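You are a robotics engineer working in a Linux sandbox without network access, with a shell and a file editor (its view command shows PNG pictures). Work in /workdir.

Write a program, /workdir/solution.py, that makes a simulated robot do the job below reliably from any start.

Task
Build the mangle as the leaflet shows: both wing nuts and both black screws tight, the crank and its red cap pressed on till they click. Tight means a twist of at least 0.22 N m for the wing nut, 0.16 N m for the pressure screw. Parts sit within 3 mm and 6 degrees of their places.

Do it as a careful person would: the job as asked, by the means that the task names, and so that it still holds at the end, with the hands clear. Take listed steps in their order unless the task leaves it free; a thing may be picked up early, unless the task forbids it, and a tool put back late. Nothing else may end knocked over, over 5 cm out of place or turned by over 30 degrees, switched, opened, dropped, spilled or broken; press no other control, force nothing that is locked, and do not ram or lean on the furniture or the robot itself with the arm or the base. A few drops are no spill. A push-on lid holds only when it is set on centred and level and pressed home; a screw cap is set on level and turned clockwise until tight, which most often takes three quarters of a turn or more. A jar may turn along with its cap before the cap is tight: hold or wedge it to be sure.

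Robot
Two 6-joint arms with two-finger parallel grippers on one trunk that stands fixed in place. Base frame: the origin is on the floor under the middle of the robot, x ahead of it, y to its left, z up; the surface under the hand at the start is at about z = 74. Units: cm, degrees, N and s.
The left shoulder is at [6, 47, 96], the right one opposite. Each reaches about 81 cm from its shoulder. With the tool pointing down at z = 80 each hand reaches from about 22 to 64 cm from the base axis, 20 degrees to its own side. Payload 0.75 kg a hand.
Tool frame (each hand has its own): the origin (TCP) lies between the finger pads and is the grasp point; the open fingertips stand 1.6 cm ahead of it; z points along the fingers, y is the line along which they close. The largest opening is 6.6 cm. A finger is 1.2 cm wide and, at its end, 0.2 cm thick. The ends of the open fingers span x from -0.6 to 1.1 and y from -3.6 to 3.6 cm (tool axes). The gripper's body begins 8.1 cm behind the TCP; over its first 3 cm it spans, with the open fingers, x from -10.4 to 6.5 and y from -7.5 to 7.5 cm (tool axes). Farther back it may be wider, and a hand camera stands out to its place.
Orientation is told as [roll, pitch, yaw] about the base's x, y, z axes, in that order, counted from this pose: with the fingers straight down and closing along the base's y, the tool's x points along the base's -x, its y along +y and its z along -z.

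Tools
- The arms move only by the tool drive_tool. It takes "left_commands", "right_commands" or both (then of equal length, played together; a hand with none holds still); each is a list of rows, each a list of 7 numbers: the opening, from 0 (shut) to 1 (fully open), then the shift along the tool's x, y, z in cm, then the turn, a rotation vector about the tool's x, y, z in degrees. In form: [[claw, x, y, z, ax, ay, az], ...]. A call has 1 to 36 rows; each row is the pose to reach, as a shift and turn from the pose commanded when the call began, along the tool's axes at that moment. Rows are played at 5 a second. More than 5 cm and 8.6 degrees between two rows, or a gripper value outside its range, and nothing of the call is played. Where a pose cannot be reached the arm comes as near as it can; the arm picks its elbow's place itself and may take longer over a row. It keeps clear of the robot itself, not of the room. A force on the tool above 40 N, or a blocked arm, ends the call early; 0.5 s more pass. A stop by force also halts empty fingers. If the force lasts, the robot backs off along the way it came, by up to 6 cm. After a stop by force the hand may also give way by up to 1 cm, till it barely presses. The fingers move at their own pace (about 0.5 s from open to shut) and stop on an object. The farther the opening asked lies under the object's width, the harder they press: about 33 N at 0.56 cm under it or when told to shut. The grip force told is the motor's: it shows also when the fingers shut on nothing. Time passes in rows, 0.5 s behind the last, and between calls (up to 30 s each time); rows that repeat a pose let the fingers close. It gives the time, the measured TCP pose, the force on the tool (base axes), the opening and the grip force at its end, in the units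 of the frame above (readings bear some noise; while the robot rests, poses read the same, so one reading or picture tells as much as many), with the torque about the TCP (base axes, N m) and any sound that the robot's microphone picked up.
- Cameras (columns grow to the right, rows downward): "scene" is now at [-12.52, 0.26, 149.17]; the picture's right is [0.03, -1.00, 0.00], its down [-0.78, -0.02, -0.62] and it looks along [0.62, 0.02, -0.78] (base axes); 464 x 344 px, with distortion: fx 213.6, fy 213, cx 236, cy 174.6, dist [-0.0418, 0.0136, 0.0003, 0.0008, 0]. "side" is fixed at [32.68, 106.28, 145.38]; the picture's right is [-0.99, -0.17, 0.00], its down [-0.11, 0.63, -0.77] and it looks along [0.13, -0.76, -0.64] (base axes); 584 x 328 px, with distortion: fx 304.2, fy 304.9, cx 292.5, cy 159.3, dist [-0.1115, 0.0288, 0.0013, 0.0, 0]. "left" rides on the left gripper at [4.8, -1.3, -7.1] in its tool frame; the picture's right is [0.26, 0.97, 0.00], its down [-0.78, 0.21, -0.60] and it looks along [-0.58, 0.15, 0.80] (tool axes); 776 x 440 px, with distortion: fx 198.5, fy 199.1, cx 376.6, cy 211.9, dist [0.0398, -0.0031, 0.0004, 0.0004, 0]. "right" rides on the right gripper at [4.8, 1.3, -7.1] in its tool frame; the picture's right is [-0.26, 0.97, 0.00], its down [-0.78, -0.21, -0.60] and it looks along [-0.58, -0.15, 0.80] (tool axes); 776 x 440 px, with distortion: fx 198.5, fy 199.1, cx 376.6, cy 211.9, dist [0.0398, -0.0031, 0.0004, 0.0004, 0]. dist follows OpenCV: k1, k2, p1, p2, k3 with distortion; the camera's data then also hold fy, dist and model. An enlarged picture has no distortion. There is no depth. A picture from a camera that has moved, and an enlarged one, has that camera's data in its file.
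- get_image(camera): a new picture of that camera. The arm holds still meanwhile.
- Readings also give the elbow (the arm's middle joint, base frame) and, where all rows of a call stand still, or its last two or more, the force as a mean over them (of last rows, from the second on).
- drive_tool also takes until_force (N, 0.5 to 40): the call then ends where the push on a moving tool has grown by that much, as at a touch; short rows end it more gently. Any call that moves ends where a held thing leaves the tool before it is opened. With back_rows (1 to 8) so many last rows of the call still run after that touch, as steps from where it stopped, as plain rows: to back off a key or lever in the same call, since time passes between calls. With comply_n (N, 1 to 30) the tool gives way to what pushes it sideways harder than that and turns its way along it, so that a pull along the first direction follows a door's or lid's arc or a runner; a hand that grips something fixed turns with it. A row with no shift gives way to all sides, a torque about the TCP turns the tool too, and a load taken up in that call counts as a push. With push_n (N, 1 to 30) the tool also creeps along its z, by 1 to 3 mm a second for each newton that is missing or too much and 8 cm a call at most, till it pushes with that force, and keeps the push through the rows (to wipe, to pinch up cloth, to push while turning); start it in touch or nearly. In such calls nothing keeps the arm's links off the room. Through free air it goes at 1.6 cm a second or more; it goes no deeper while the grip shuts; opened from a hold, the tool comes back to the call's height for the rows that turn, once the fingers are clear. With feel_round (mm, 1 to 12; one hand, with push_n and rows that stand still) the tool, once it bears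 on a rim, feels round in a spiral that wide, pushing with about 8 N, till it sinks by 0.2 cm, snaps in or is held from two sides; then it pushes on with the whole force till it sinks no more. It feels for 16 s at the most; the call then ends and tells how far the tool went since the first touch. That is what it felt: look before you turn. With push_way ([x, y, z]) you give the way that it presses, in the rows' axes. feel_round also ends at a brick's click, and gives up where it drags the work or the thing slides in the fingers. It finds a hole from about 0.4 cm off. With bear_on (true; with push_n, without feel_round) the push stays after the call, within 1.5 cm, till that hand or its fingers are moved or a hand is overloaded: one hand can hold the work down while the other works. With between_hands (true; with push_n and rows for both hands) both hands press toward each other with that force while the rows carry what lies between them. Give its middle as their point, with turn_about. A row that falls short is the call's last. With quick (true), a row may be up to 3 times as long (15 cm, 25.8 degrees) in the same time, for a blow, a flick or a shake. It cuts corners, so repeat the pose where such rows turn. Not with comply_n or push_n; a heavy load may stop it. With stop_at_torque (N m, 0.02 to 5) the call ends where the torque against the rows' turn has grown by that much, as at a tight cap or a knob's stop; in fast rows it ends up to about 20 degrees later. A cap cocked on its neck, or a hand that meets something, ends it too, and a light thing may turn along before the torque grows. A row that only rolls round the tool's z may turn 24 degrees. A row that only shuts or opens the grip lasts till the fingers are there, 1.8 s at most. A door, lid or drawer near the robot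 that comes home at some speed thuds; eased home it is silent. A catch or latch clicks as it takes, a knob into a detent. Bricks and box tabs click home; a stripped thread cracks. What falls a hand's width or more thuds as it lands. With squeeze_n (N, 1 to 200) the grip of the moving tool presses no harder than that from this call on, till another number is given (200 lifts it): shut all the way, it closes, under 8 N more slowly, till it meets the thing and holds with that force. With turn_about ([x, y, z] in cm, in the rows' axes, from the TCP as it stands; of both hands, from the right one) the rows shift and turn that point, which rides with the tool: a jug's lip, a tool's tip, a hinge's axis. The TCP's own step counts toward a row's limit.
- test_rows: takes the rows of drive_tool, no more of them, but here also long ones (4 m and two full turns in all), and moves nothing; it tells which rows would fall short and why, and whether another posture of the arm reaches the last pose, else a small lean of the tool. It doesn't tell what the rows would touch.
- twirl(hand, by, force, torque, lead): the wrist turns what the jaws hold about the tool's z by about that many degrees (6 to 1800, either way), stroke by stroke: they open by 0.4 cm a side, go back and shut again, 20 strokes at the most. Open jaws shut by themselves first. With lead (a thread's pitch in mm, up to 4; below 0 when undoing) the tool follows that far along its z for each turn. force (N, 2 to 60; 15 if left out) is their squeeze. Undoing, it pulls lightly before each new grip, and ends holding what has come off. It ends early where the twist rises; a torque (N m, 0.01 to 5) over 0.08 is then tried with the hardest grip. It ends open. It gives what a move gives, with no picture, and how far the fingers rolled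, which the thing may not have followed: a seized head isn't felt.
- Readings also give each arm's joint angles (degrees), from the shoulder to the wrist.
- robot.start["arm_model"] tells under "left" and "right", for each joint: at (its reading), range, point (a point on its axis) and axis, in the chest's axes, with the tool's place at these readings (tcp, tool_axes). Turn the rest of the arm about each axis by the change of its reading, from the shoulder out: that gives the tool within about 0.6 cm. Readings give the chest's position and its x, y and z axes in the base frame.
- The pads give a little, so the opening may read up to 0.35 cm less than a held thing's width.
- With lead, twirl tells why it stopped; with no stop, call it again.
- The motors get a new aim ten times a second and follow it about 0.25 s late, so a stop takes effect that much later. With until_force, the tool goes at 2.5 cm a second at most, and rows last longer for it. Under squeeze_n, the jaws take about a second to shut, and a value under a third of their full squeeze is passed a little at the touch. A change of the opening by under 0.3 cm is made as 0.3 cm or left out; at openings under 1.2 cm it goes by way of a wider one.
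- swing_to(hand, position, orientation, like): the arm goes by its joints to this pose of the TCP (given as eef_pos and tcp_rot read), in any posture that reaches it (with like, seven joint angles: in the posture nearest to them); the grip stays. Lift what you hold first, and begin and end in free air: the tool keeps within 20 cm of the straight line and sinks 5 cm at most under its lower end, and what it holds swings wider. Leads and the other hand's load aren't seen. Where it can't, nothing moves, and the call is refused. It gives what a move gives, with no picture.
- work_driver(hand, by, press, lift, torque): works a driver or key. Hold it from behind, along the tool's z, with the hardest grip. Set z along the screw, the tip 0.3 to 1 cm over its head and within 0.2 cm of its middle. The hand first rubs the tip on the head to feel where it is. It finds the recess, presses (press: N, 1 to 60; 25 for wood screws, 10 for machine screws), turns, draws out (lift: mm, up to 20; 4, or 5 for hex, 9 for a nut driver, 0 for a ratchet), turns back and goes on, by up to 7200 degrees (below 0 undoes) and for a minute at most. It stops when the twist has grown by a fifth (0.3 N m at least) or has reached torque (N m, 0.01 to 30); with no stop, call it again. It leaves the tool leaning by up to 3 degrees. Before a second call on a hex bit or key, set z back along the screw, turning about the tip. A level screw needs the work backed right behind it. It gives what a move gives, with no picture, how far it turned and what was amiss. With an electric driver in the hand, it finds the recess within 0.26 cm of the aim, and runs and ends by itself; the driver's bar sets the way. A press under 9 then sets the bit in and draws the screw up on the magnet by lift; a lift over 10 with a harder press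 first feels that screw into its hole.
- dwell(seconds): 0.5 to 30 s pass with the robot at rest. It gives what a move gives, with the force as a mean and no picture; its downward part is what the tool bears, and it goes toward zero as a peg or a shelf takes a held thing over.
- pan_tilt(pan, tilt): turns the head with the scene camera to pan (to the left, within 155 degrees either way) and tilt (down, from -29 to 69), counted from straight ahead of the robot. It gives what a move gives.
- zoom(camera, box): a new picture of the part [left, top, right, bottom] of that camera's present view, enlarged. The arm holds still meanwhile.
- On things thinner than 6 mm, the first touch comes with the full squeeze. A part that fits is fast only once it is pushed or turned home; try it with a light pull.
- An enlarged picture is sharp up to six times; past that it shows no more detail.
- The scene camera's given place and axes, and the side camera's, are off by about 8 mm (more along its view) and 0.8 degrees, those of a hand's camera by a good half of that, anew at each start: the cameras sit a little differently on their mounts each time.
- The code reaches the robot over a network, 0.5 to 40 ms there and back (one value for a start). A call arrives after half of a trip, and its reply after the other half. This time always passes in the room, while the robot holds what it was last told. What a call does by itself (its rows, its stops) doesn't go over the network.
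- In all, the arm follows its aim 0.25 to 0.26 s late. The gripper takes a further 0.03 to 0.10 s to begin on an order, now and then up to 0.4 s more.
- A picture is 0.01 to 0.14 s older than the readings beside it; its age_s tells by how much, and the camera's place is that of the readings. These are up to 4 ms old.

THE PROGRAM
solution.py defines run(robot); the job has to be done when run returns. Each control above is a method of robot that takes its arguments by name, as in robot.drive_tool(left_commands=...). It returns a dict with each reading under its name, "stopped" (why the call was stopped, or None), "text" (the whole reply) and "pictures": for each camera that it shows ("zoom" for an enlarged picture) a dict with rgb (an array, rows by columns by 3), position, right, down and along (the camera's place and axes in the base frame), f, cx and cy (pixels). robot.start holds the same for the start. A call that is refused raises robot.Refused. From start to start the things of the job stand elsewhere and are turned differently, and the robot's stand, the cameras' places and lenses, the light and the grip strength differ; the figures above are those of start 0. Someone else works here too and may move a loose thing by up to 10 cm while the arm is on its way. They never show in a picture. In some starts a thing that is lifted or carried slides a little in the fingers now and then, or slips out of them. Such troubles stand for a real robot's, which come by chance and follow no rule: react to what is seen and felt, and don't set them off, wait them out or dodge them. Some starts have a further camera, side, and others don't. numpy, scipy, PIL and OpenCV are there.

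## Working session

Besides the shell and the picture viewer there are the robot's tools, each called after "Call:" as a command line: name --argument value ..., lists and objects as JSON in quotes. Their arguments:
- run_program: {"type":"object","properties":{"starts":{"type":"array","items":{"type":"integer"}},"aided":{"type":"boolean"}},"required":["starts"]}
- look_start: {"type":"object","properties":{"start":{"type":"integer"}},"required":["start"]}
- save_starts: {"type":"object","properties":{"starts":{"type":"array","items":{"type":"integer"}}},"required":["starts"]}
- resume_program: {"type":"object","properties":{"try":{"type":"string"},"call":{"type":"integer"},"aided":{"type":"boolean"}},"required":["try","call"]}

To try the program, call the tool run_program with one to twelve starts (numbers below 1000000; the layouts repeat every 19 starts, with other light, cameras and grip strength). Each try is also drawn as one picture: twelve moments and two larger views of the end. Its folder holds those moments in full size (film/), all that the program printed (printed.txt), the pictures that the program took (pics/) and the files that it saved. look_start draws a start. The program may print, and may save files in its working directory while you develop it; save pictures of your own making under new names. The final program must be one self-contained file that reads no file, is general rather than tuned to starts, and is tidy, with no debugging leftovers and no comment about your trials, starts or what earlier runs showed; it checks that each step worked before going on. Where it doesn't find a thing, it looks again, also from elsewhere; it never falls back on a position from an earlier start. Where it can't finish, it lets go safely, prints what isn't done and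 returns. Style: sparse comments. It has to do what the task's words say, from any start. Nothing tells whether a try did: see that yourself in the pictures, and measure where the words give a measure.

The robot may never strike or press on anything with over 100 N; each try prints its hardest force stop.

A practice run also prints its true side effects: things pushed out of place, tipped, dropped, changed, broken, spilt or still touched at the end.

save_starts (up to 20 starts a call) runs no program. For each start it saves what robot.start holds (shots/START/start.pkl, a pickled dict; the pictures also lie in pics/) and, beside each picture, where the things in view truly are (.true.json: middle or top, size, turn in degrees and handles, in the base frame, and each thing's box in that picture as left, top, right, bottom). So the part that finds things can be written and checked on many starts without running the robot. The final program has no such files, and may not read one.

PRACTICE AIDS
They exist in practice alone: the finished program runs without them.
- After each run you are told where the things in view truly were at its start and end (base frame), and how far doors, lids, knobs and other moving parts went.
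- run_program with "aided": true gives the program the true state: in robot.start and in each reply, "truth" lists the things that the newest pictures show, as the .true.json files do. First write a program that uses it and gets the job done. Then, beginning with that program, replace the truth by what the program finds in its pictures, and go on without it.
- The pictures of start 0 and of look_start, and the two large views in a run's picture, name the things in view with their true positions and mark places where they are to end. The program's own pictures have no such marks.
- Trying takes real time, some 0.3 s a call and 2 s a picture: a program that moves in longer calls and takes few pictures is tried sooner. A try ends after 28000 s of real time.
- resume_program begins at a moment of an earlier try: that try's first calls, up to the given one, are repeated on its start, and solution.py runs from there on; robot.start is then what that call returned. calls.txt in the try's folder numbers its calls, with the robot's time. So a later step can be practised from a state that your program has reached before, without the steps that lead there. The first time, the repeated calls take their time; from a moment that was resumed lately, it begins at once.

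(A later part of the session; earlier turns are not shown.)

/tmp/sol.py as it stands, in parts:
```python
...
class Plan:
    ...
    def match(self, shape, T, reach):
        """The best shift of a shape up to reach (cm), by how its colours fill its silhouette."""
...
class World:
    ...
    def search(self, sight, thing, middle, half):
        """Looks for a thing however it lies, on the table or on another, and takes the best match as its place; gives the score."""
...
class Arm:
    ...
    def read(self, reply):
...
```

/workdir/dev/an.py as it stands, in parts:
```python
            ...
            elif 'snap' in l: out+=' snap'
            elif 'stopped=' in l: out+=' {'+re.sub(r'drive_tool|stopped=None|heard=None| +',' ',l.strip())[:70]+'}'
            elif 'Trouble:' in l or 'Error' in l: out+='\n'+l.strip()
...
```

```bash
cd /workdir/dev; sed -i "s/if 'stopped=' in l: out+=/if 'INJECTED' in l: out+=' {INJ}'\n            elif 'left the' in l: out+=' {SLIP}'\n            elif 'snap' in l: out+=' snap'\n            elif 'stopped=' in l: out+=/" an.py; python an.py 069
```

```text
===== 069_start13
29 shift top bar by left holds0.68[0.21 -0.05 -0.11]<9> =prepare@45
45 shift pan by right 24
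64 pan 15 S0.70/0.31 =put_pan@92
92 walk [54.89 21.84 -94.01] reach -6.1 goal [41. 20.84 -110. ] 4.6 w-9.9 w-4.1 w4.9 =walk_frame@135
135 brass h5.2 {INJ} |recover brass bearing near [33.51 -4.32 74. ] |search brass bearing 0.58 [31.32 -3.8 74. ] [0. 0. 1.] |search brass bearing 0.57 [31.33 -3.8 74. ] [-0. -0. 1.] <25>
150 brass h5.2 S0.71/0.08
178 shift brass by right
196 brass h4.4 {INJ} |recover brass bearing near [32.25 -2.08 74. ] |search brass bearing 0.62 [30.9 -1.19 74. ] [0. -0. 1.] |search brass bearing 0.58 [30.91 -1.19 74. ] [0. 0. 1.] <36>
212 brass h4.4 miss[-0.33 0.05 -0.05] rub-1.5 S0.67/0.09
244 drive roller 19 S0.70/0.55<50>
271 blue roller 15 {INJ} |recover blue roller near [46.68 41.2 76.8 ] |search blue roller 0.57 [44.05 38.79 76. ] [-0. 0. 1.] |search blue roller 0.58 [44.05 38.81 76. ] [-0. 0. 1.] <52> |search perch [44.05 38.81 76. ] [-0. 0. 1.] <53>
286 blue roller 19 spot[0.49, 0.44]<54> locate 0.14 n 59[0.21 -0.03 0.01]<55> holds0.87[-0.46 -0.57 5.39]<56> S0.89/0.32
309 red 24 h0.4 S0.62/0.19
336 red 12 h0.4 S0.66/0.35 =put_red@362
362 spring 24 {INJ} |recover spring near [47.59 11.28 74. ] |search spring 0.48 [48.79 11.26 74.97] [-1. -0. -0.] |search spring 0.42 [48.39 10.54 74.97] [-1. 0. 0.] <76>
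world.Trouble: no way to move the spring
===== 069_start14
30 shift top bar by left {INJ} |recover top bar near [33.07 34.11 74. ] |search top bar 0.74 [33.42 34.24 74. ] [-0. -0. 1.] |search top bar 0.74 [33.43 34.24 74. ] [-0. -0. 1.] <9>
45 shift top bar by left =prepare@62
62 shift pan by right 35 holds0.36[-0.08 -0.01 -0.09]<13> {INJ} |recover pan near [52.12 -1.16 74. ] |search pan 0.67 [56.79 3.15 74. ] [0. 0. 1.] |search pan 0.67 [56.67 3.09 74. ] [-0. 0. 1.] <14>
80 shift pan by left 12
95 pan 15 S0.57/0.40 =put_pan@122
122 walk [53.82 32.03 -88.91] reach -6.8 goal [48. 31.03 -110. ] 3.1
122 shift red by left 12 holds0.63[0.05 0.04 -3.86]<24>
152 walk [52.2 33.18 -98.39] reach -3.0 goal [48. 31.18 -125. ] 3.4 w-3.7
168 shift brass by left {INJ} |recover brass bearing near [52.07 37.86 74. ] |search brass bearing 0.00 [52.07 37.86 74. ] [0. 0. 1.] |search brass bearing 0.61 [39.14 23.79 74. ] [-0. -0. 1.] |search brass bearing 0.70 [39.14 23.71 74. ] [0. 0. 1.] <30>
183 shift brass by left
212 walk [56.84 32.7 -117.82] reach -4.5 goal [48. 30.7 -125. ] 3.2 w-4.9 w-0.3 w3.4 =walk_frame@256
256 brass h5.2 S0.66/0.04
284 brass h4.4 S0.71/0.08
315 drive roller 15 {INJ} |recover drive roller near [48.18 50.07 76.8 ] |search drive roller 0.57 [45.83 50.51 76.8 ] [0. 0. 1.] |search drive roller 0.57 [45.85 50.5 76.8 ] [-0. -0. 1.] <56> |search perch [45.85 50.5 76.8 ] [-0. -0. 1.] <57>
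330 drive roller 15 holds0.82[0. -0.03 -2.67]<62> S0.70/0.12
356 blue roller 15 {SLIP} |recover blue roller near [48.46 57.88 76.8 ] |search blue roller 0.56 [46.89 57.89 76.8 ] [0. 0. 1.] |search blue roller 0.57 [47.38 57.98 76. ] [0. -0. 1.] <66> |search perch [47.38 57.98 76. ] [0. -0. 1.] <67>
371 blue roller 19 {INJ} |recover blue roller near [48.35 47.89 76.8 ] |search blue roller 0.57 [46.19 56.57 76. ] [0. -0. 1.] |search blue roller 0.56 [46.19 56.57 76. ] [-0. 0. 1.] <69> |search perch [46.19 56.57 76. ] [-0. 0. 1.] <70>
386 blue roller 15
388 shift blue roller by left 35 holds0.88[-0.63 0.24 4.21]<73>
403 blue roller 15 {SLIP} |recover blue roller near [35.94 47.38 76.8 ] |search blue roller 0.68 [34.53 48.13 76. ] [0. -0. 1.] |search blue roller 0.69 [34.52 48.13 76. ] [-0. 0. 1.] <75>
419 blue roller 15 S0.86/0.21
444 red h0.4 S0.58/0.32
472 red 24 h0.4 S0.54/0.09 =put_red@499
499 spring S0.65/0.34
522 spring 12 holds0.56[-0.14 -0.04 -4.03]<106> S0.57/0.50<110>
547 button holds0.66[-0.05 -0.11 -5.22]<113> rub-0.35 S0.67/0.33
573 button 12 rub0.03 rub-0.41 S0.62/0.08 =put_buttons@599
599 top bar holds0.68[-0.2 0.72 -0.08]<128> rub-0.44 S0.65/0.29 =put_bar@628
628 shift wing nut by left 24
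643 wing nut holds0.3[-0.12 -0.04 -0.7 ]<136> holds0.32[0. -0. 0.02]<138> rub-0.8 turns 6.12 
726 shift wing nut by left
741 wing nut turns 6.13 =put_nuts@821
821 carry by left 35 spot[0.00, 0.47]<146> miss[0.33 -0.18 0.11] holds0.47[0.02 -0.12 -2.9 ]<148> S0.56/0.08 turns 3.99 
world.Trouble: no way to bring the screw to the bar
===== 069_start16
29 shift top bar by left =prepare@44
44 shift pan by right 24 holds0.29[-0.12 -0.07 -1.57]<11>
61 pan 15 S0.60/0.21 =put_pan@87
87 walk [57.87 21.05 -101.35] reach -9.6 goal [41. 22.05 -95. ] 4.7 w-6.1 w-12.1 w1.6 w3.3 =walk_frame@143
143 brass h5.2 S0.51/0.12
171 brass h4.4 S0.61/0.07
201 drive roller 19 locate 0.33 n 286[0. 0. 0.]<41> holds0.79[0.19 0.36 -0.38]<44> S0.68/0.91<46> S0.68/0.76<48>
229 drive roller 15
232 shift drive roller by left 12
247 drive roller 15 locate 0.30 n 457[0.08 0.04 -0. ]<55> S0.67/0.74<60> S0.67/0.72<62>
274 drive roller 15
277 drive roller 19
280 shift drive roller by left 12 {INJ} |recover drive roller near [30.23 22.04 76.8 ] |search drive roller 0.76 [30.38 23.28 76. ] [0. -0. 1.] |search drive roller 0.75 [30.39 23.26 76. ] [-0. -0. 1.] <69>
296 shift drive roller by left
310 drive roller 15 locate 0.31 n 452[0.05 0.05 0.06]<73> S0.72/0.42
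333 blue roller 15 {SLIP} |recover blue roller near [47.25 48.09 76.8 ] |search blue roller 0.61 [45.83 47.05 76. ] [0. 0. 1.] |search blue roller 0.62 [45.8 47.05 76. ] [0. 0. 1.] <80> |search perch [45.8 47.05 76. ] [0. 0. 1.] <81>
350 blue roller 19 {INJ} |recover blue roller near [46.86 47.46 76.8 ] |search blue roller 0.61 [45.48 47.06 76. ] [0. -0. 1.] |search blue roller 0.62 [45.46 47.07 76. ] [-0. 0. 1.] <83> |search perch [45.46 47.07 76. ] [-0. 0. 1.] <84>
364 blue roller 15 locate 0.30 n 458[0.07 -0.01 0.03]<86> S0.92/0.43
385 shift red by right 24
401 red h0.4 {INJ} |recover red bearing near [35.32 2.66 74. ] |search red bearing 0.68 [35.93 1.15 74. ] [-0. -0. 1.] |search red bearing 0.66 [35.96 1.18 74. ] [0. 0. 1.] <95>
416 red h0.4 S0.46/0.34
442 red 24 h0.4 S0.58/0.39 =put_red@471
471 shift spring by right 24 holds0.52[-0.06 -0.22 2.42]<111>
485 spring rub-0.74 S0.62/0.10
512 shift spring by right {SLIP} |recover spring near [41.27 -13.2 74. ] |search spring 0.53 [41.49 -11.8 74.97] [-1. -0. -0.] |search spring 0.44 [41.5 -11.76 74.97] [-1. 0. -0.] <120>
526 shift spring by right 45
539 spring
550 spring S0.60/0.15
576 button 24 {INJ} |recover button near [47.36 17.9 74. ] |search button 0.00 [47.36 17.9 74. ] [0. 0. 1.] |search button 0.00 [47.36 17.9 74. ] [0. 0. 1.] |search button 0.78 [71.11 14.68 74. ] [-0. 0. 1.] |search button 0.73 [71.1 14.69 74. ] [-0. 0. 1.] <132>
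611 shift button by left 45 holds0.4[0.03 0.43 -3.57]<134>
625 button holds0.77[-0.07 0.36 -1.76]<137> S0.65/0.11
648 shift button by right holds0.67[-0.04 -0.22 2.43]<143>
665 button S0.61/0.09 =put_buttons@689
689 top bar {INJ} |recover top bar near [46.11 42.69 74. ] |search top bar 0.60 [56.75 44.79 74. ] [0. 0. 1.] |search top bar 0.56 [56.73 44.79 74. ] [0. 0. 1.] <153> |search perch [55.89 44.21 75.57] [0.12 -0.01 0.99] <154>
707 top bar S0.63/0.12 =put_bar@738
738 shift wing nut by right 24 spot[0.39, 0.46]<162>
755 wing nut {INJ} |recover wing nut near [33.3 -3.62 74. ] |search wing nut 0.55 [32.06 -5.4 74. ] [0. -0. 1.] |search wing nut 0.51 [32.09 -5.41 74. ] [0. 0. 1.] <165>
769 wing nut miss[-0.45 -0.33 -0.71] turns 6.12 
851 shift wing nut by right 12 {INJ} |recover wing nut near [37.83 -1.96 74. ] |search wing nut 0.61 [36.13 -1.95 74. ] [0. 0. 1.] |search wing nut 0.59 [36.12 -1.93 74. ] [0. 0. 1.] <172>
866 shift wing nut by right
882 wing nut turns 6.12 =put_nuts@966
966 carry by left 54 spot[0.43, 0.40]<180> rub-0.76 S0.62/0.26 turns 6.65 locate 0.39 n 841[0.2 -0.13 0.01]<188> turns 6.65 locate 0.38 n 896[0.18 -0.12 0.02]<189> turns 6.65 locate 0.38 n 926[0.16 -0.09 0.01]<190> turns 6.64 locate 0.38 n 918[0.17 -0.1 0.01]<191> turns 6.65 locate 0.38 n 894[0.17 -0.11 0.01]<192> turns 6.64 locate 0.38 n 925[0.18 -0.08 0.01]<193> turns 6.64 locate 0.38 n 922[0.16 -0.08 0.01]<194> turns 6.65 
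world.Trouble: could not tighten the screw
===== 069_start18
29 shift top bar by left =prepare@44
44 shift pan by right 12 {INJ} |recover pan near [56.02 -17.43 74. ] |search pan 0.76 [61.17 -17.61 74. ] [0. -0. 1.] |search pan 0.75 [61.11 -17.64 74. ] [0. -0. 1.] <11>
59 shift pan by right 12 miss[0.42 0.15 0.16]
70 shift pan by right 12 spot[0.34, 0.34]<13> |recover pan near [61.1 -17.43 74. ] |search pan 0.54 [54.91 -24.94 74. ] [-0. 0. 1.] |search pan 0.54 [54.91 -24.94 74. ] [0. -0. 1.] <14> |search perch [54.91 -24.94 74. ] [0. -0. 1.] <15>
76 shift pan by right 35 spot[0.48, 0.48]<16> holds0.35[0.17 0.07 -0.57]<17>
91 pan 15 S0.67/0.15 =put_pan@117
117 walk [53.88 19.87 -101.26] reach -6.5 goal [44. 21.87 -100. ] 3.1 w-5.3 {SLIP} locate failed 0.23 n 813 <27><27> |recover frame near [43.79 18. 74. ] |search frame 0.47 [47.45 18.5 74. ] [0. 0. 1.] |search frame 0.47 [47.55 18.41 74. ] [0. 0. 1.] <28>
150 walk [47.55 18.41 -70.07] reach -4.0 goal [42. 20.41 -95. ] 3.0 w2.8 =walk_frame@165
165 brass h5.2 S0.60/0.10
193 brass 12 h3.8 {INJ} |recover brass bearing near [41.31 10.5 74. ] |search brass bearing 0.00 [41.31 10.5 74. ] [0. 0. 1.] |search brass bearing 0.00 [41.31 10.5 74. ] [0. 0. 1.] |search brass bearing 0.00 [41.31 10.5 74. ] [0. 0. 1.] |search brass bearing 0.00 [41.31 10.5 74. ] [0. 0. 1.]
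world.Trouble: lost the brass bearing
```

```bash
cd /workdir/dev; cat > slips.py <<'E'
import glob,re,collections
takes=collections.Counter(); slips=collections.Counter(); runs=0
for d in sorted(glob.glob('/workdir/runs/0[3-9]*')):
    try: L=open(d+'/log.txt').read().split('\n'); T=open(d+'/texts.txt').read()
    except OSError: continue
    last=None; n=0; k=0
    for l in L:
        m=re.match(r'\[(\d+) (\d+)s\] (take (.*?) (left|right)|tow)',l)
        if m: last=(int(m[1]),int(m[2]),m[4] or 'frame'); takes[last[2]]+=1; n+=1
        m=re.match(r' +\[(\d+)\] drive_tool stopped=stopped in row (\d+).*left the',l)
        if m and last:
            c=int(m[1]); slips[last[2]]+=1; k+=1
            get=lambda c:T[T.index(f'#{c} '):][:1500]
            t=lambda c:float(re.search(r'time\D*([\d.]+)',get(c))[1])
            print(d[-11:],last[2],'call +',c-last[0],'row',m[2],'dt',round(t(c)-t(last[0]),1),end='; ')
    if n>15: print(f'\n<{d[-11:]} {k}/{n}>')
print({k:(slips[k],v) for k,v in takes.items()})
E
python slips.py
```

```text
</032_start0 0/61>

</033_start0 0/16>
/048_start1 pan call + 2 row 1 dt -92.1; 
</048_start1 1/18>

</048_start2 0/31>

</049_start3 0/45>
/052_start3 board call + 2 row 18 dt -1282.2; /054_start4 brass bearing call + 2 row 4 dt -267.3; /054_start4 screw call + 1 row 2 dt -1032.8; 
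</054_start4 2/40>

</054_start5 0/57>
/054_start6 pan call + 2 row 10 dt -125.4; 
</054_start7 0/58>

</060_start5 0/19>

</061_start5 0/33>

<062_start10 0/51>
/062_start7 frame call + 4 row 6 dt -164.8; 
</062_start7 1/73>

</062_start8 0/57>

</062_start9 0/43>

</063_start8 0/22>
065_start11 top bar call + 1 row 2 dt -77.6; 
<065_start11 1/42>
065_start12 frame call + 4 row 6 dt -151.6; 065_start12 frame call + 4 row 6 dt -200.5; 065_start12 board call + 2 row 8 dt -1627.9; 
<065_start12 3/79>

<065_start15 0/40>

<065_start17 0/40>

<069_start13 0/24>
069_start14 blue roller call + 2 row 1 dt -534.5; 069_start14 blue roller call + 2 row 1 dt -602.0; 
<069_start14 2/48>
069_start16 blue roller call + 2 row 1 dt -460.5; 069_start16 spring call + 2 row 6 dt -667.0; 
<069_start16 2/50>
069_start18 frame call + 1 row 2 dt -218.1; 
<069_start18 1/17>
{'red bearing': (0, 39), 'frame': (4, 625), 'brass bearing': (1, 45), 'drive roller': (0, 19), 'blue roller': (3, 20), 'spring': (1, 46), 'button': (0, 36), 'top bar': (1, 35), 'wing nut': (0, 47), 'screw': (1, 23), 'board': (2, 25), 'crank': (0, 19), 'cap': (0, 14), 'pan': (2, 53)}
```

```bash
cd /workdir/dev; sed -n 95,345p world.py
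```

```text
def stitch(whole, tiles, scale=8.0, low=(16, -58), high=(94, 104)):
    """Joins pictures taken from one point into one that looks straight down."""
    eye = whole.told[:3, 3]
    w, h = round((high[1] - low[1]) * scale), round((high[0] - low[0]) * scale)
    v, u = np.mgrid[:h, :w].reshape(2, -1)
    points = np.c_[high[0] - v / scale, high[1] - u / scale, np.full(w * h, TABLE)]
    total, weights, base = np.zeros((h, w, 3), np.float32), np.full((h, w, 1), 1e-9, np.float32), None
    for view in [whole] + tiles:
        uv = view.project(apply(inv(view.told), points)).reshape(h, w, 2).astype(np.float32)
        image = cv2.remap(view.rgb, uv, None, cv2.INTER_CUBIC).astype(np.float32)
        edge = np.minimum(uv, np.float32((view.w - 1, view.h - 1)) - uv).min(2)
        weight = ramp(edge, 2, 30)[..., None] ** 2
        if base is None:
            base, weight = image, weight * 1e-3
        else:
            fair = (edge > 8) & (base.min(2) > 70) & (np.maximum(base, image).max(2) < 240)
            if fair.sum() > 500:
                image *= np.median(base[fair] / (image[fair] + 0.5), axis=0)
        total += weight * image
        weights += weight
    return dict(rgb=np.clip(total / weights, 0, 255).astype(np.uint8), f=scale * (eye[2] - TABLE), position=eye,
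                cx=(high[1] - eye[1]) * scale + 0.5, cy=(high[0] - eye[0]) * scale + 0.5, right=-EY, down=-EX, along=-EZ)


def table_tint(view, camera):
    """The table's colour in a picture, or None if little of the table is in it."""
    uv = np.mgrid[0:view.w:4, 0:view.h:4].reshape(2, -1).T
    d = view.rays(uv) @ camera[:3, :3].T
    p = camera[:3, 3] + d * ((TABLE - camera[2, 3]) / d[:, 2:])
    uv = uv[(d[:, 2] < 0) & (p[:, 0] > 27) & (p[:, 0] < 62) & (p[:, 1] > -30) & (p[:, 1] < 70)]
    chroma, light = view.chroma[uv[:, 1], uv[:, 0]], view.light[uv[:, 1], uv[:, 0]]
    return np.median(chroma[light > np.median(light)], axis=0) if len(uv) > 300 else None


class World:
    def __init__(self):
        self.things, self.sightings = [], []
        self.head = Head()
        self.top, self.hidden, self.backdrop = None, np.array([[0, 0, 99.0]]), np.zeros((0, 3))

    def all(self, name):
        return [t for t in self.things if t.name == name]

    @property
    def frame(self):
        return self.all('frame')[0]

    def parts_of(self, thing):
        return [t for t in self.things if t.within(thing)]

    def screens(self, sight, skip=()):
        """All that may stand between a camera and a thing, in the camera's frame."""
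        back = inv(sight.camera)
        return sight.screens + [(t.shape, back @ t.T) for t in self.things if t not in skip]

    def outline_table(self, sight):
        """The table's edges are the first long straight lines outward from its middle."""
        view = sight.view
        edges = np.minimum(tinted_norm(cv2.morphologyEx(view.smooth, cv2.MORPH_GRADIENT, np.ones((5, 5)))), 30)

        def lines(out, distances, along, slope):
            out, side = rot((0, 0, slope)) @ out, rot((0, 0, slope + 90)) @ out
            p = distances[:, None, None] * out + along[:, None] * side + TABLE * EZ
            uv = view.project(apply(inv(sight.camera), p.reshape(-1, 3))).reshape(len(distances), -1, 2)
            return np.percentile(cv2.remap(edges, uv.astype(np.float32), None, cv2.INTER_LINEAR, borderValue=30), 15, axis=1)

        sides = ((-EX, np.arange(-33, -17, 0.2), np.arange(-65, 30.0)), (EY, np.arange(62, 106, 0.2), np.arange(-68, -30.0)),
                 (-EY, np.arange(25, 60, 0.2), np.arange(30, 68.0)))
        slope = max(np.arange(-4, 4.1, 0.25), key=lambda slope: lines(*sides[0], slope).sum())
        self.top = np.array([(1, 0, -84)] + [(*(rot((0, 0, slope)) @ out)[:2], -distances[found.argmax() if found.any() else -1] - 0.2)
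                                            for out, distances, along in sides
                                            for found in [lines(out, distances, along, slope) > 9]])

    def cloud(self, skip=(), arm=None):
        """Points on all things, but for some and for what an arm carries."""
        return np.vstack([apply(t.T, t.kind.cloud) for t in self.things if t not in skip and not t.carried_by(arm)]
                         + [self.backdrop, DECK])

    def inland(self, points):
        """How far points lie inside the table's edge, and outside the stretch that the leaflet hides."""
        points = np.atleast_2d(points)[:, :2]
        inside, outside = ((points @ planes[:, :2].T + planes[:, 2]).max(1) for planes in (self.top, self.hidden))
        return np.minimum(-inside, outside)

    def outline_leaflet(self, sight):
        """What stands pale and unknown behind the frame is the leaflet."""
        plan = Plan(sight.view, sight.camera, (52, 22), np.array([40, 82]), TABLE, 2, self.screens(sight))
        pale = (plan.like('table') < 0.5) & (plan.like('cream') + plan.like('white') > 0.7)
        points = np.argwhere(cv2.morphologyEx(pale.astype(np.uint8), cv2.MORPH_OPEN, np.ones((3, 3))))[:, ::-1]
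        points = points / plan.scale + plan.corner
        local = apply(inv(self.frame.T), np.c_[points, np.zeros(len(points))])
        points = points[(local[:, 1] > 9) & (np.abs(points[:, 1] - self.frame.T[1, 3] * points[:, 0] / self.frame.T[0, 3]) < 32)]
        if len(points) > 100:
            hull = ConvexHull(points)
            self.hidden = hull.equations - (0, 0, 1.0)
            columns = np.round(points[:, 1] / 1.5)
            self.backdrop = np.array([(points[columns == c, 0].min() + 0.5, 1.5 * c, TABLE + z)
                                      for c in np.unique(columns) for z in np.arange(0, 32, 1.5)])

    def leeway(self, sight, X, shift_sigma, yaw_sigma):
        """What is known beforehand of a thing that lies on the table at X in the camera's frame."""
        A = carry(inv(sight.lens @ X))
        J = sight.rig.rates(sight.q)
        up = carry(pose(R=(sight.camera @ X)[:3, :3].T))
        loose = up @ np.diag([shift_sigma, shift_sigma, 0.06, 0.2, 0.2, yaw_sigma]) ** 2 @ up.T
        return np.linalg.inv(A @ (J @ sight.rig.doubt @ J.T + SLOP) @ A.T + loose)

    def polish(self, sight, kind, T, others, spread_cm=0.6):
        """Fits the edges of a thing that lies near T."""
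        X = inv(sight.camera) @ T
        prior = self.leeway(sight, X, spread_cm, 6 if kind.period else 0.5)
        reach = int(np.clip(spread_cm * sight.view.f[0] / apply(X, kind.shape.middle)[2], 4, 24))
        return refine(sight.view, kind.shape, X, prior, others, (reach, max(3, reach // 2), 3))

    def track(self, sight, thing, prior, radius):
        """Fits a thing that is thought to be within radius (cm) of where it is believed to be."""
        X, view, others = inv(sight.camera) @ thing.T, sight.view, self.screens(sight, [thing, *thing.merged])
        pixels = radius * view.f[0] / max(np.linalg.norm(apply(X, thing.shape.middle)), 5)
        starts = [X] + ([T for _, T in slide(view, thing.shape, X, pixels, others, 3)] if pixels > 7 else [])
        reach = int(np.clip(pixels / 2, 6, 20))
        fits = [refine(view, thing.shape, T, prior, others, (reach, reach // 2 + 1, 3), X) for T in starts]
        return max(fits, key=lambda f: f.score * min(f.count, 0.7 * fits[0].count + 1))

    def find(self, sight, kind, middle, half, skip=(), yaws=None, rest=None):
        """The likeliest thing of a kind in a stretch of table: its score and its fit."""
        others, rest = self.screens(sight, skip), kind.rests[0] if rest is None else rest
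        shape, half = kind.shape, np.broadcast_to(half, 2).astype(float)
        period = kind.period if abs(rest[2, 2]) > 0.99 else 360
        step = 0 if not period else 30 if kind.size < 2.5 else 15 if kind.size < 6 else 8
        angles = [0] if not period else np.arange(0, period, step) if yaws is None else yaws
        centre = apply(rest, shape.middle)
        plan = Plan(sight.view, sight.camera, middle, half + 1.5 * kind.size + 3, centre[2], 8 if kind.size < 6 else 3, others)
        mass = cv2.GaussianBlur(plan.like(kind.colour) * plan.known, (0, 0), min(0.4 * kind.size, 2) * plan.scale)
        cells, found = np.ceil(half / 7).astype(int), []
        for cell in np.ndindex(*cells):
            at, reach = middle[:2] + half * ((2 * np.array(cell) + 1) / cells - 1), (half / cells).max()
            a, b = (np.maximum((at + k * reach - plan.corner) * plan.scale, 0).astype(int) for k in (-1, 1))
            if mass[a[1]:b[1] + 1, a[0]:b[0] + 1].max() > 0.1:
                poses = [flat(*at, 0, yaw) @ shift(-centre[0], -centre[1], 0) @ rest for yaw in angles]
                tries = sorted((plan.match(shape, T, reach) for T in poses), key=lambda m: -m[0])
                found += [m for m in tries[:3] if self.inland(m[1][:3, 3])[0] > 0]
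        best = (0.0, None)
        for _, T in sorted(found, key=lambda m: -m[0])[:5]:
            poses = [pose(T[:3, 3], rot((0, 0, a * step)) @ T[:3, :3]) for a in ((-0.33, 0, 0.33) if step else (0,))]
            fill, T = max((plan.match(shape, P, 0.3 * kind.size + 0.5) for P in poses), key=lambda m: m[0])
            fit = self.polish(sight, kind, T, others, 0.3 + 0.03 * kind.size)
            fit.fill, fit.rest = fill, rest
            score = math.sqrt(max(fill, 0) * fit.score)
            if score > best[0]:
                best = (score, fit)
        return best

    def touches(self, thing, T):
        return cKDTree(self.cloud(self.parts_of(thing))).query(apply(T, thing.kind.cloud))[0].min() < 0.9

    def search(self, sight, thing, middle, half):
        """Looks for a thing however it lies, on the table or on another, and takes the best match as its place; gives the score."""
        found = []
        for lift, rest in product((0, 1.7), thing.kind.rests):
            score, fit = self.find(sight, thing.kind, middle, half, self.parts_of(thing), rest=shift(0, 0, lift) @ rest)
            T = grounded(sight.camera @ fit.T, sight.camera[:3, 3], fit.rest) if fit else None
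            if score > 0.3 and (not lift or thing.name != 'frame' and self.touches(thing, T)):
                found.append((fit.fill * (fit.score - 0.2) * fit.count * (1 + 0.1 * (rest[2, 2] > 0.99) - 0.03 * lift), score, T))
        _, score, T = max(found, key=lambda f: f[0], default=(0, 0.0, thing.T))
        thing.lay(T @ turn(0, 0, 180) if thing.name == 'frame' and T[0, 1] < 0 else T)
        return score

    def find_perch(self, sight, thing):
        """Fits a thing that may lean on others in all its freedom."""
        kind, others = thing.kind, self.screens(sight, self.parts_of(thing))
        X, middle = inv(sight.camera) @ thing.T, shift(*kind.shape.middle)
        a, b = np.minimum(120 / (kind.high - kind.low)[1::-1], 20)
        fits = [refine(sight.view, kind.shape, X @ middle @ turn(*tilt, 0) @ inv(middle), spread(0.8, 0.8, 0.8, a, b, 5), others, (20, 10, 5, 3))
                for tilt in ((0, 0), (a, 0), (-a, 0), (0, b), (0, -b))]
        fit = max(fits, key=lambda f: f.score)
        if fit.score > self.polish(sight, kind, thing.T, others).score + 0.08:
            thing.lay(sight.camera @ fit.T)

    def note(self, sight, thing, fit):
        """Records a sighting of a thing on the table, and betters the calibration with all sightings."""
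        X = sight.lens @ fit.T
        A = carry(inv(X))
        ray = np.r_[inv(fit.T)[:3, 3], 0, 0, 0] * (0.002 + 0.015 / thing.kind.size)
        cover = np.linalg.inv(fit.info / 6 + np.eye(6) * 1e-3) + A @ SLOP @ A.T + np.outer(ray, ray)
        self.sightings.append((sight.rig, sight.q, X, A, np.linalg.inv(cover), thing.mark))

    def sighted(self, mark):
        return any(s[5] is mark for s in self.sightings)

    def calibrate(self, rounds=2):
        rigs, marks = ({id(s[k]): s[k] for s in self.sightings} for k in (0, 5))
        sizes = [len(r.sigmas) for r in rigs.values()] + [3] * len(marks)
        where = {key: np.arange(a, a + n) for key, a, n in zip([*rigs, *marks], np.cumsum([0] + sizes), sizes)}
        for _ in range(rounds):
            H, g = np.eye(sum(sizes)) * 1e-3, np.zeros(sum(sizes))
            for key, rig in rigs.items():
                H[where[key], where[key]] += 1 / rig.sigmas ** 2
                g[where[key]] -= rig.errors / rig.sigmas ** 2
            for rig, q, X, A, W, mark in self.sightings:
                r = untwist(inv(mark.T) @ rig.forward(q) @ X)
                across = carry(pose(R=mark.T[:3, :3].T))[:, [0, 1, 5]]
                J, i = np.c_[A @ rig.rates(q), -across], np.r_[where[id(rig)], where[id(mark)]]
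                JW = J.T @ W / math.sqrt(1 + r @ W @ r / 16)
                H[np.ix_(i, i)] += JW @ J
                g[i] -= JW @ r
            doubt = np.linalg.inv(H)
            x = doubt @ g
            for key, rig in rigs.items():
                rig.errors, rig.doubt = rig.errors + x[where[key]], doubt[np.ix_(where[key], where[key])]
            for key, mark in marks.items():
                dx, dy, yaw = x[where[key]]
                mark.T = pose(mark.T[:3, 3] + (dx, dy, 0), rot((0, 0, yaw)) @ mark.T[:3, :3])

    def take_stock(self, sight, groups=LARGE + SMALL, middle=np.array([48.0, 22.0]), half=(26, 72)):
        """Finds the things that are not yet known."""
        for group in groups:
            while True:
                names = [n for n in group if len(self.all(n)) < KINDS[n].count]
                tries = [(*self.find(sight, KINDS[n], middle, half), n) for n in names if n != 'drive roller']
                for blue in self.all('blue roller') if names == ['drive roller'] else []:
                    yaws = yaw_of(blue.T) + np.array([0, 180])
                    tries = [(*self.find(sight, KINDS[names[0]], apply(blue.T, (0, k * 7.5, 0)), 2, yaws=yaws), names[0])
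                             for k in (1, -1)]
                score, fit, name = max(tries, key=lambda t: t[0], default=(0, None, None))
                if score < 0.3:
                    break
                self.add(sight, name, fit)

    def add(self, sight, name, fit):
        T = grounded(sight.camera @ fit.T, sight.camera[:3, 3], fit.rest)
        if name == 'frame' and T[0, 1] < 0:
            T, fit.T, fit.info = T @ turn(0, 0, 180), fit.T @ turn(0, 0, 180), carry(turn(0, 0, 180)) @ fit.info @ carry(turn(0, 0, 180))
        thing = Thing(name, T)
        self.things.append(thing)
        self.note(sight, thing, fit)
        if name == 'block':
            for k in (1, -1):
                self.things.append(Thing('screw', T))
                self.things[-1].attach(thing, shift(k * SCREW_X, 0, SCREW_REST))
        if name == 'drive roller' and self.all('blue roller'):
            self.things.append(Thing('rack', levelled(pose((T + self.all('blue roller')[0].T)[:3, 3] / 2, T[:3, :3]), shift(0, 0, TABLE))))
        return thing
```

```bash
cd /workdir/dev; sed -n 78,195p shapes.py
```

```text
def roller_shape(colour, end):
    body = lying([(-8.5, 1.9), (-8.4, 2.0), (8.4, 2.0), (8.5, 1.9)])
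    steel = [lying([(-12.4, 0.48), (-12.28, 0.6), (end - 0.12, 0.6), (end, 0.48)], 16)]
    if end > 13:
        steel += [lying([(a, r), (b, r)], 16) for a, b, r in ((-9.0, -8.5, 1.0), (8.5, 9.0, 1.0), (11.85, 12.45, 0.9))]
    return Shape([body] + steel, step=0.15, colours=[colour] + ['steel'] * len(steel))


def pan_shape():
    def rim(x, y, r, z):
        return np.array([(sx * (x - r) + r * math.cos(a), sy * (y - r) + r * math.sin(a), z)
                         for k, (sx, sy) in enumerate(((1, 1), (-1, 1), (-1, -1), (1, -1)))
                         for a in (k + np.arange(4) / 3) * np.pi / 2])
    return Shape([np.vstack([rim(8.45, 4.95, 0.45, 0), rim(8.48, 4.98, 0.45, 1.98)])], [rim(8.23, 4.73, 0.25, 1.981)],
                 step=0.2, colours='white')


def bar_parts():
    rib = np.array([(k * x, y, z) for k in (1, -1) for y in (0.5, -0.5)
                    for x, z in ((7.8, BAR), (7.8, 1.6), (5.5, 2.22), (2.5, 2.5), (0.1, 2.58))])
    holes = [ring(k * WALL_X, j * STUD_Y, BAR + 0.001, 0.44, 12) for k in (1, -1) for j in (-1, 0, 1)]
    return mirrored([box(9.2, 11.8, -4.6, 4.6, 0, BAR)], 0) + [box(-9.2, 9.2, -1.3, 1.3, 0, BAR), rib], holes


def board_shape():
    tongue = slab(-8.52, 8.52, [(1.97, 0), (3.98, 0), (3.98, 0.58), (2.9, 0.97), (1.97, 0.97)])
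    return Shape([box(-11.8, 11.8, -1.79, 1.98, 0, 0.97), tongue],
                 [ring(k * WALL_X, 0, 0.971, 0.37, 12) for k in (1, -1)], step=0.15, colours='wood')


def nut_shape():
    wing = np.array([(x, y, z) for y in (-0.17, 0.17)
                     for x, z in ((0.7, 0.23), (1.61, 0.79), (1.7, 1.95), (1.22, 1.95), (0.61, 1.17))])
    return Shape([lathe([(0, 0.81), (1.17, 0.81)])] + mirrored([wing], 0), [ring(0, 0, 1.171, 0.44)],
                 step=0.08, colours='steel')


KNOB_Z, KNOB_TOP = 4.9, 6.02


def screw_shape():
    lobe = np.array([(k * (x - d), j * y, z) for z, d in ((KNOB_Z, 0), (KNOB_TOP - 0.12, 0), (KNOB_TOP, 0.12))
                     for x, y in ((1.58, 0.12), (1.45, 0.36), (1.12, 0.65)) for k in (1, -1) for j in (1, -1)])
    return Shape([apply(turn(0, 0, 60 * k), lobe) for k in range(3)] + [lathe([(0, 0.26), (0.12, 0.38), (KNOB_Z, 0.38)], n=12)],
                 step=0.1, colours=['black'] * 3 + ['steel'])


HUB = 1.6


def crank_shape():
    grip = lathe([(0.95, 0.68), (3.0, 1.03), (6.25, 1.03), (6.8, 0.6)], 4.76, 0, 24)
    return Shape([lathe([(0, 1.2), (HUB, 1.2)], n=24), box(0, 5.3, -0.78, 0.78, 0, 0.95), grip],
                 [ring(0, 0, HUB + 0.001, 0.64)], step=0.1, colours=['green', 'green', 'wood'])


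def resting_poses(shape, centre, period):
    """The ways in which a thing comes to rest on the table, other than upright."""
    planes, found = ConvexHull(shape.vertices).equations, []
    heights = -planes @ np.r_[centre, 1]
    for plane, height in sorted(zip(planes, heights), key=lambda p: p[1]):
        n = plane[:3]
        azimuth = wrap(math.degrees(math.atan2(n[1], n[0])) - 10, period) + 10 if period and abs(n[2]) < 0.999 else 0
        R = rot((0, angle(n, -EZ), 0)) @ rot((0, 0, -azimuth))
        stable = (planes @ np.r_[centre + height * n, 1]).max() < 1e-6 and height < heights.min() + 1.2
        alike = np.ptp(np.sort(shape.vertices @ R[2]) - np.sort(shape.vertices[:, 2])) < 0.03
        if stable and not alike and all(angle(R[2], T[2, :3]) > 17 for T in [np.eye(4)] + found):
            found.append(pose((0, 0, TABLE - plane[3]), R))
    return found


class Kind:
    """A sort of thing: its shape, the colour to look for, the turn after which it repeats, its heights at rest."""

    def __init__(self, shape, colour, period, count=1, heights=(0.0,), tumbles=True):
        self.shape, self.colour, self.period, self.count = shape, colour, period, count
        self.low, self.high = shape.vertices.min(0), shape.vertices.max(0)
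        self.size = np.linalg.norm((self.high - self.low)[:2]) / 2
        self.boxes = [(s.min(0), s.max(0)) for s in (shape.solids if self.size > 5 else [shape.vertices])]
        grid = np.stack(np.meshgrid(*[np.linspace(a + 0.05, b - 0.05, math.ceil((b - a) / 1.1) + 1)
                                      for a, b in zip(self.low, self.high)]), -1).reshape(-1, 3)
        points = np.vstack([shape.vertices, shape.points, grid[shape.contains(grid)]])
        self.cloud = points[np.unique(np.round(points / 0.6), axis=0, return_index=True)[1]]
        self.rests = [shift(0, 0, TABLE + height) for height in heights]
        if tumbles:
            hulls = [ConvexHull(solid) for solid in shape.solids]
            centre = np.average([h.points[h.vertices].mean(0) for h in hulls], 0, [h.volume for h in hulls])
            self.rests += resting_poses(shape, centre, period)
        self.on_table = [n for n, T in enumerate(self.rests) if apply(T, shape.vertices)[:, 2].min() < TABLE + 0.1]


SCREW_X, SCREW_REST = 3.05, 0.6
KINDS = {
    'frame': Kind(frame_shape(), 'green', 180, tumbles=False),
    'top bar': Kind(Shape(*bar_parts(), step=0.15, colours='green'), 'green', 180, tumbles=False),
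    'blue roller': Kind(roller_shape('blue', 12.4), 'blue', 180, 1, (2.8, 2.0), False),
    'drive roller': Kind(roller_shape('cream', 15.3), 'cream', 360, 1, (2.8, 2.0), False),
    'rack': Kind(Shape(mirrored([box(4.6, 6.4, -6.3, 6.3, 0, 1.8)], 0) + [box(-4.6, 4.6, -0.6, 0.6, 0, 0.7)],
                       colours='wood'), 'wood', 180, tumbles=False),
    'board': Kind(board_shape(), 'wood', 360, 2, tumbles=False),
    'pan': Kind(pan_shape(), 'white', 180, tumbles=False),
    'block': Kind(Shape([box(-5, 5, -2, 2, 0, 3)], step=0.15, colours='wood'), 'wood', 180, tumbles=False),
    'screw': Kind(screw_shape(), 'black', 60, 2, (SCREW_REST,)),
    'crank': Kind(crank_shape(), 'green', 360),
    'red bearing': Kind(Shape([s * (1, 1, -1) + (0, 0, 2.2) for s in cheeks()]
                              + [lathe([(2.19, 0.6), (3.2, 0.6), (3.4, 0.4)])], step=0.1, colours='red'), 'red', 180, 2),
    'cap': Kind(Shape([lathe([(0, 1.07), (1.25, 1.07), (1.36, 0.9), (1.45, 0.5)], n=24)], [ring(0, 0, -0.001, 0.62)],
                      step=0.08, colours='red', creases=False), 'red', 0),
    'brass bearing': Kind(Shape(cheeks(), step=0.1, colours='brass'), 'brass', 180, 2),
    'button': Kind(Shape([lathe([(0.72, 1.1), (1.4, 1.1), (1.5, 1.0)], n=24), lathe([(0, 0.42), (0.2, 0.62), (0.72, 0.62)])],
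                         [ring(0, 0, 1.501, 1.03)], step=0.08, colours='brass', creases=False), 'brass', 0, 2),
    'spring': Kind(Shape([lathe([(0, 0.85), (0.12, 0.97), (2.7, 0.97), (2.82, 0.85)], n=24)], step=0.08, colours='steel',
                         creases=False), 'steel', 0, 2),
    'wing nut': Kind(nut_shape(), 'steel', 180, 2),
}
TOPPED_FRAME = frame_shape(True)
```

```bash
cd /workdir/dev; ls -la; wc -l *.py | tail -80; ls ../runs | tail -20
```

```text
total 113908
drwxr-xr-x 4 agent agent      4096 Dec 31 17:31 .
drwxr-xr-x 7 agent agent      4096 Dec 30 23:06 ..
drwxr-xr-x 2 agent agent      4096 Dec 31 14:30 __pycache__
-rw-r--r-- 1 agent agent      2811 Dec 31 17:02 an.py
-rw-r--r-- 1 agent agent     17202 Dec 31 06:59 arm.py
drwxr-xr-x 2 agent agent      4096 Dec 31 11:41 bak
-rw-r--r-- 1 agent agent       721 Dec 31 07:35 build.py
-rw-r--r-- 1 agent agent       467 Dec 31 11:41 cage.py
-rw-r--r-- 1 agent agent    121627 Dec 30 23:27 cal3.pkl
-rw-r--r-- 1 agent agent       786 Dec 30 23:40 cam8.pkl
-rw-r--r-- 1 agent agent      1173 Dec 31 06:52 drive.py
-rw-r--r-- 1 agent agent       260 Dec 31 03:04 ed.py
-rw-r--r-- 1 agent agent      5121 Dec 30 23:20 ex.py
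-rw-r--r-- 1 agent agent       524 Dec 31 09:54 exp.py
-rw-r--r-- 1 agent agent     19137 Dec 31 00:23 found13.pkl
-rw-r--r-- 1 agent agent     22933 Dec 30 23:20 fr3.pkl
-rw-r--r-- 1 agent agent       877 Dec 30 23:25 frameP.pkl
-rw-r--r-- 1 agent agent      5589 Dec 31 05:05 geo.py
-rw-r--r-- 1 agent agent     29917 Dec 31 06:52 hands.py
-rw-r--r-- 1 agent agent      5495 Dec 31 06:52 harness.py
-rw-r--r-- 1 agent agent     32393 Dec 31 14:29 job.py
-rw-r--r-- 1 agent agent     16140 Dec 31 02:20 job_old.py
-rwxr-xr-x 1 agent agent       306 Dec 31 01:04 lg
-rw-r--r-- 1 agent agent      2674 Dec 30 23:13 manual.py
-rw-r--r-- 1 agent agent       670 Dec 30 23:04 mosaic.py
-rw-r--r-- 1 agent agent       461 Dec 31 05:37 off.py
-rw-r--r-- 1 agent agent      4854 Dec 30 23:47 pfit.py
-rw-r--r-- 1 agent agent       809 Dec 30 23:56 plot.py
-rwxr-xr-x 1 agent agent       217 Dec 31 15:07 rs
-rw-r--r-- 1 agent agent     10767 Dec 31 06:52 shapes.py
-rw-r--r-- 1 agent agent       955 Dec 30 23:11 sheet.py
-rw-r--r-- 1 agent agent       356 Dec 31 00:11 show.py
-rw-r--r-- 1 agent agent       929 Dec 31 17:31 slips.py
-rwxr-xr-x 1 agent agent      1005 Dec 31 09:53 stk
-rw-r--r-- 1 agent agent      1129 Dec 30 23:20 t1.py
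-rw-r--r-- 1 agent agent      2458 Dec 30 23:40 t10.py
-rw-r--r-- 1 agent agent      2091 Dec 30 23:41 t11.py
-rw-r--r-- 1 agent agent      4433 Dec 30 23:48 t12.py
-rw-r--r-- 1 agent agent      1857 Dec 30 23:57 t13.py
-rw-r--r-- 1 agent agent      1188 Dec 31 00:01 t14.py
-rw-r--r-- 1 agent agent      3403 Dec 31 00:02 t15.py
-rw-r--r-- 1 agent agent      1223 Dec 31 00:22 t16.py
-rw-r--r-- 1 agent agent      2491 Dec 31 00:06 t17.py
-rw-r--r-- 1 agent agent       898 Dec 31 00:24 t18.py
-rw-r--r-- 1 agent agent       890 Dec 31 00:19 t19.py
-rw-r--r-- 1 agent agent      1516 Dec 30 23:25 t2.py
-rw-r--r-- 1 agent agent       666 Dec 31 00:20 t20.py
-rw-r--r-- 1 agent agent      1231 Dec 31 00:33 t21.py
-rw-r--r-- 1 agent agent      3829 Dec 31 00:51 t22.py
-rw-r--r-- 1 agent agent       508 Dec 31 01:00 t23.py
-rw-r--r-- 1 agent agent       427 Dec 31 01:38 t24.py
-rw-r--r-- 1 agent agent      1431 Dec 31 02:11 t25.py
-rw-r--r-- 1 agent agent       693 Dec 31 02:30 t26.py
-rw-r--r-- 1 agent agent       680 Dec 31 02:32 t27.py
-rw-r--r-- 1 agent agent      3367 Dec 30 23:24 t3.py
-rw-r--r-- 1 agent agent       725 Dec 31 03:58 t30.py
-rw-r--r-- 1 agent agent       668 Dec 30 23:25 t4.py
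-rw-r--r-- 1 agent agent      1123 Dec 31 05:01 t40.py
-rw-r--r-- 1 agent agent       754 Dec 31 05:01 t41.py
-rw-r--r-- 1 agent agent       399 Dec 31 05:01 t42.py
-rw-r--r-- 1 agent agent       603 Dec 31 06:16 t43.py
-rw-r--r-- 1 agent agent      1244 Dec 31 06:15 t44.py
-rw-r--r-- 1 agent agent       683 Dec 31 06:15 t45.py
-rw-r--r-- 1 agent agent       234 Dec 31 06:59 t46.py
-rw-r--r-- 1 agent agent       797 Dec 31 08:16 t47.py
-rw-r--r-- 1 agent agent       671 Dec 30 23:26 t5.py
-rw-r--r-- 1 agent agent      1499 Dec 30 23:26 t6.py
-rw-r--r-- 1 agent agent      2384 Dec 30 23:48 t7.py
-rw-r--r-- 1 agent agent       643 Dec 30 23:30 t8.py
-rw-r--r-- 1 agent agent       643 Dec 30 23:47 t9.py
-rw-r--r-- 1 agent agent       850 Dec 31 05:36 tows.py
-rw-r--r-- 1 agent agent      1064 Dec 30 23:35 truth.py
-rw-r--r-- 1 agent agent 116007939 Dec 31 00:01 views13.pkl
-rw-r--r-- 1 agent agent     21761 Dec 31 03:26 vis.py
-rw-r--r-- 1 agent agent     13633 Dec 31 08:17 walk.py
-rwxr-xr-x 1 agent agent       347 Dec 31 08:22 wk
-rw-r--r-- 1 agent agent     17805 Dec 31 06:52 world.py
    43 an.py
   342 arm.py
    12 build.py
    13 cage.py
    26 drive.py
     4 ed.py
    87 ex.py
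    12 exp.py
   163 geo.py
   536 hands.py
   106 harness.py
   623 job.py
   307 job_old.py
    18 manual.py
    17 mosaic.py
     9 off.py
    73 pfit.py
    12 plot.py
   193 shapes.py
    18 sheet.py
     5 show.py
    17 slips.py
    22 t1.py
    34 t10.py
    32 t11.py
    55 t12.py
    30 t13.py
    18 t14.py
    47 t15.py
    15 t16.py
    30 t17.py
    15 t18.py
    13 t19.py
    16 t2.py
    11 t20.py
    18 t21.py
    45 t22.py
     9 t23.py
     8 t24.py
    19 t25.py
    10 t26.py
    10 t27.py
    58 t3.py
    10 t30.py
     9 t4.py
    18 t40.py
    12 t41.py
     8 t42.py
    14 t43.py
    27 t44.py
    12 t45.py
     4 t46.py
    12 t47.py
    13 t5.py
    24 t6.py
    38 t7.py
    10 t8.py
    11 t9.py
    13 tows.py
    21 truth.py
   433 vis.py
   239 walk.py
   338 world.py
  4417 total
059_start3
060_start5
061_start5
062_start10
062_start7
062_start8
062_start9
063_start8
064_start10
065_start11
065_start12
065_start15
065_start17
066_start17
067_start17
068_start17
069_start13
069_start14
069_start16
069_start18
```

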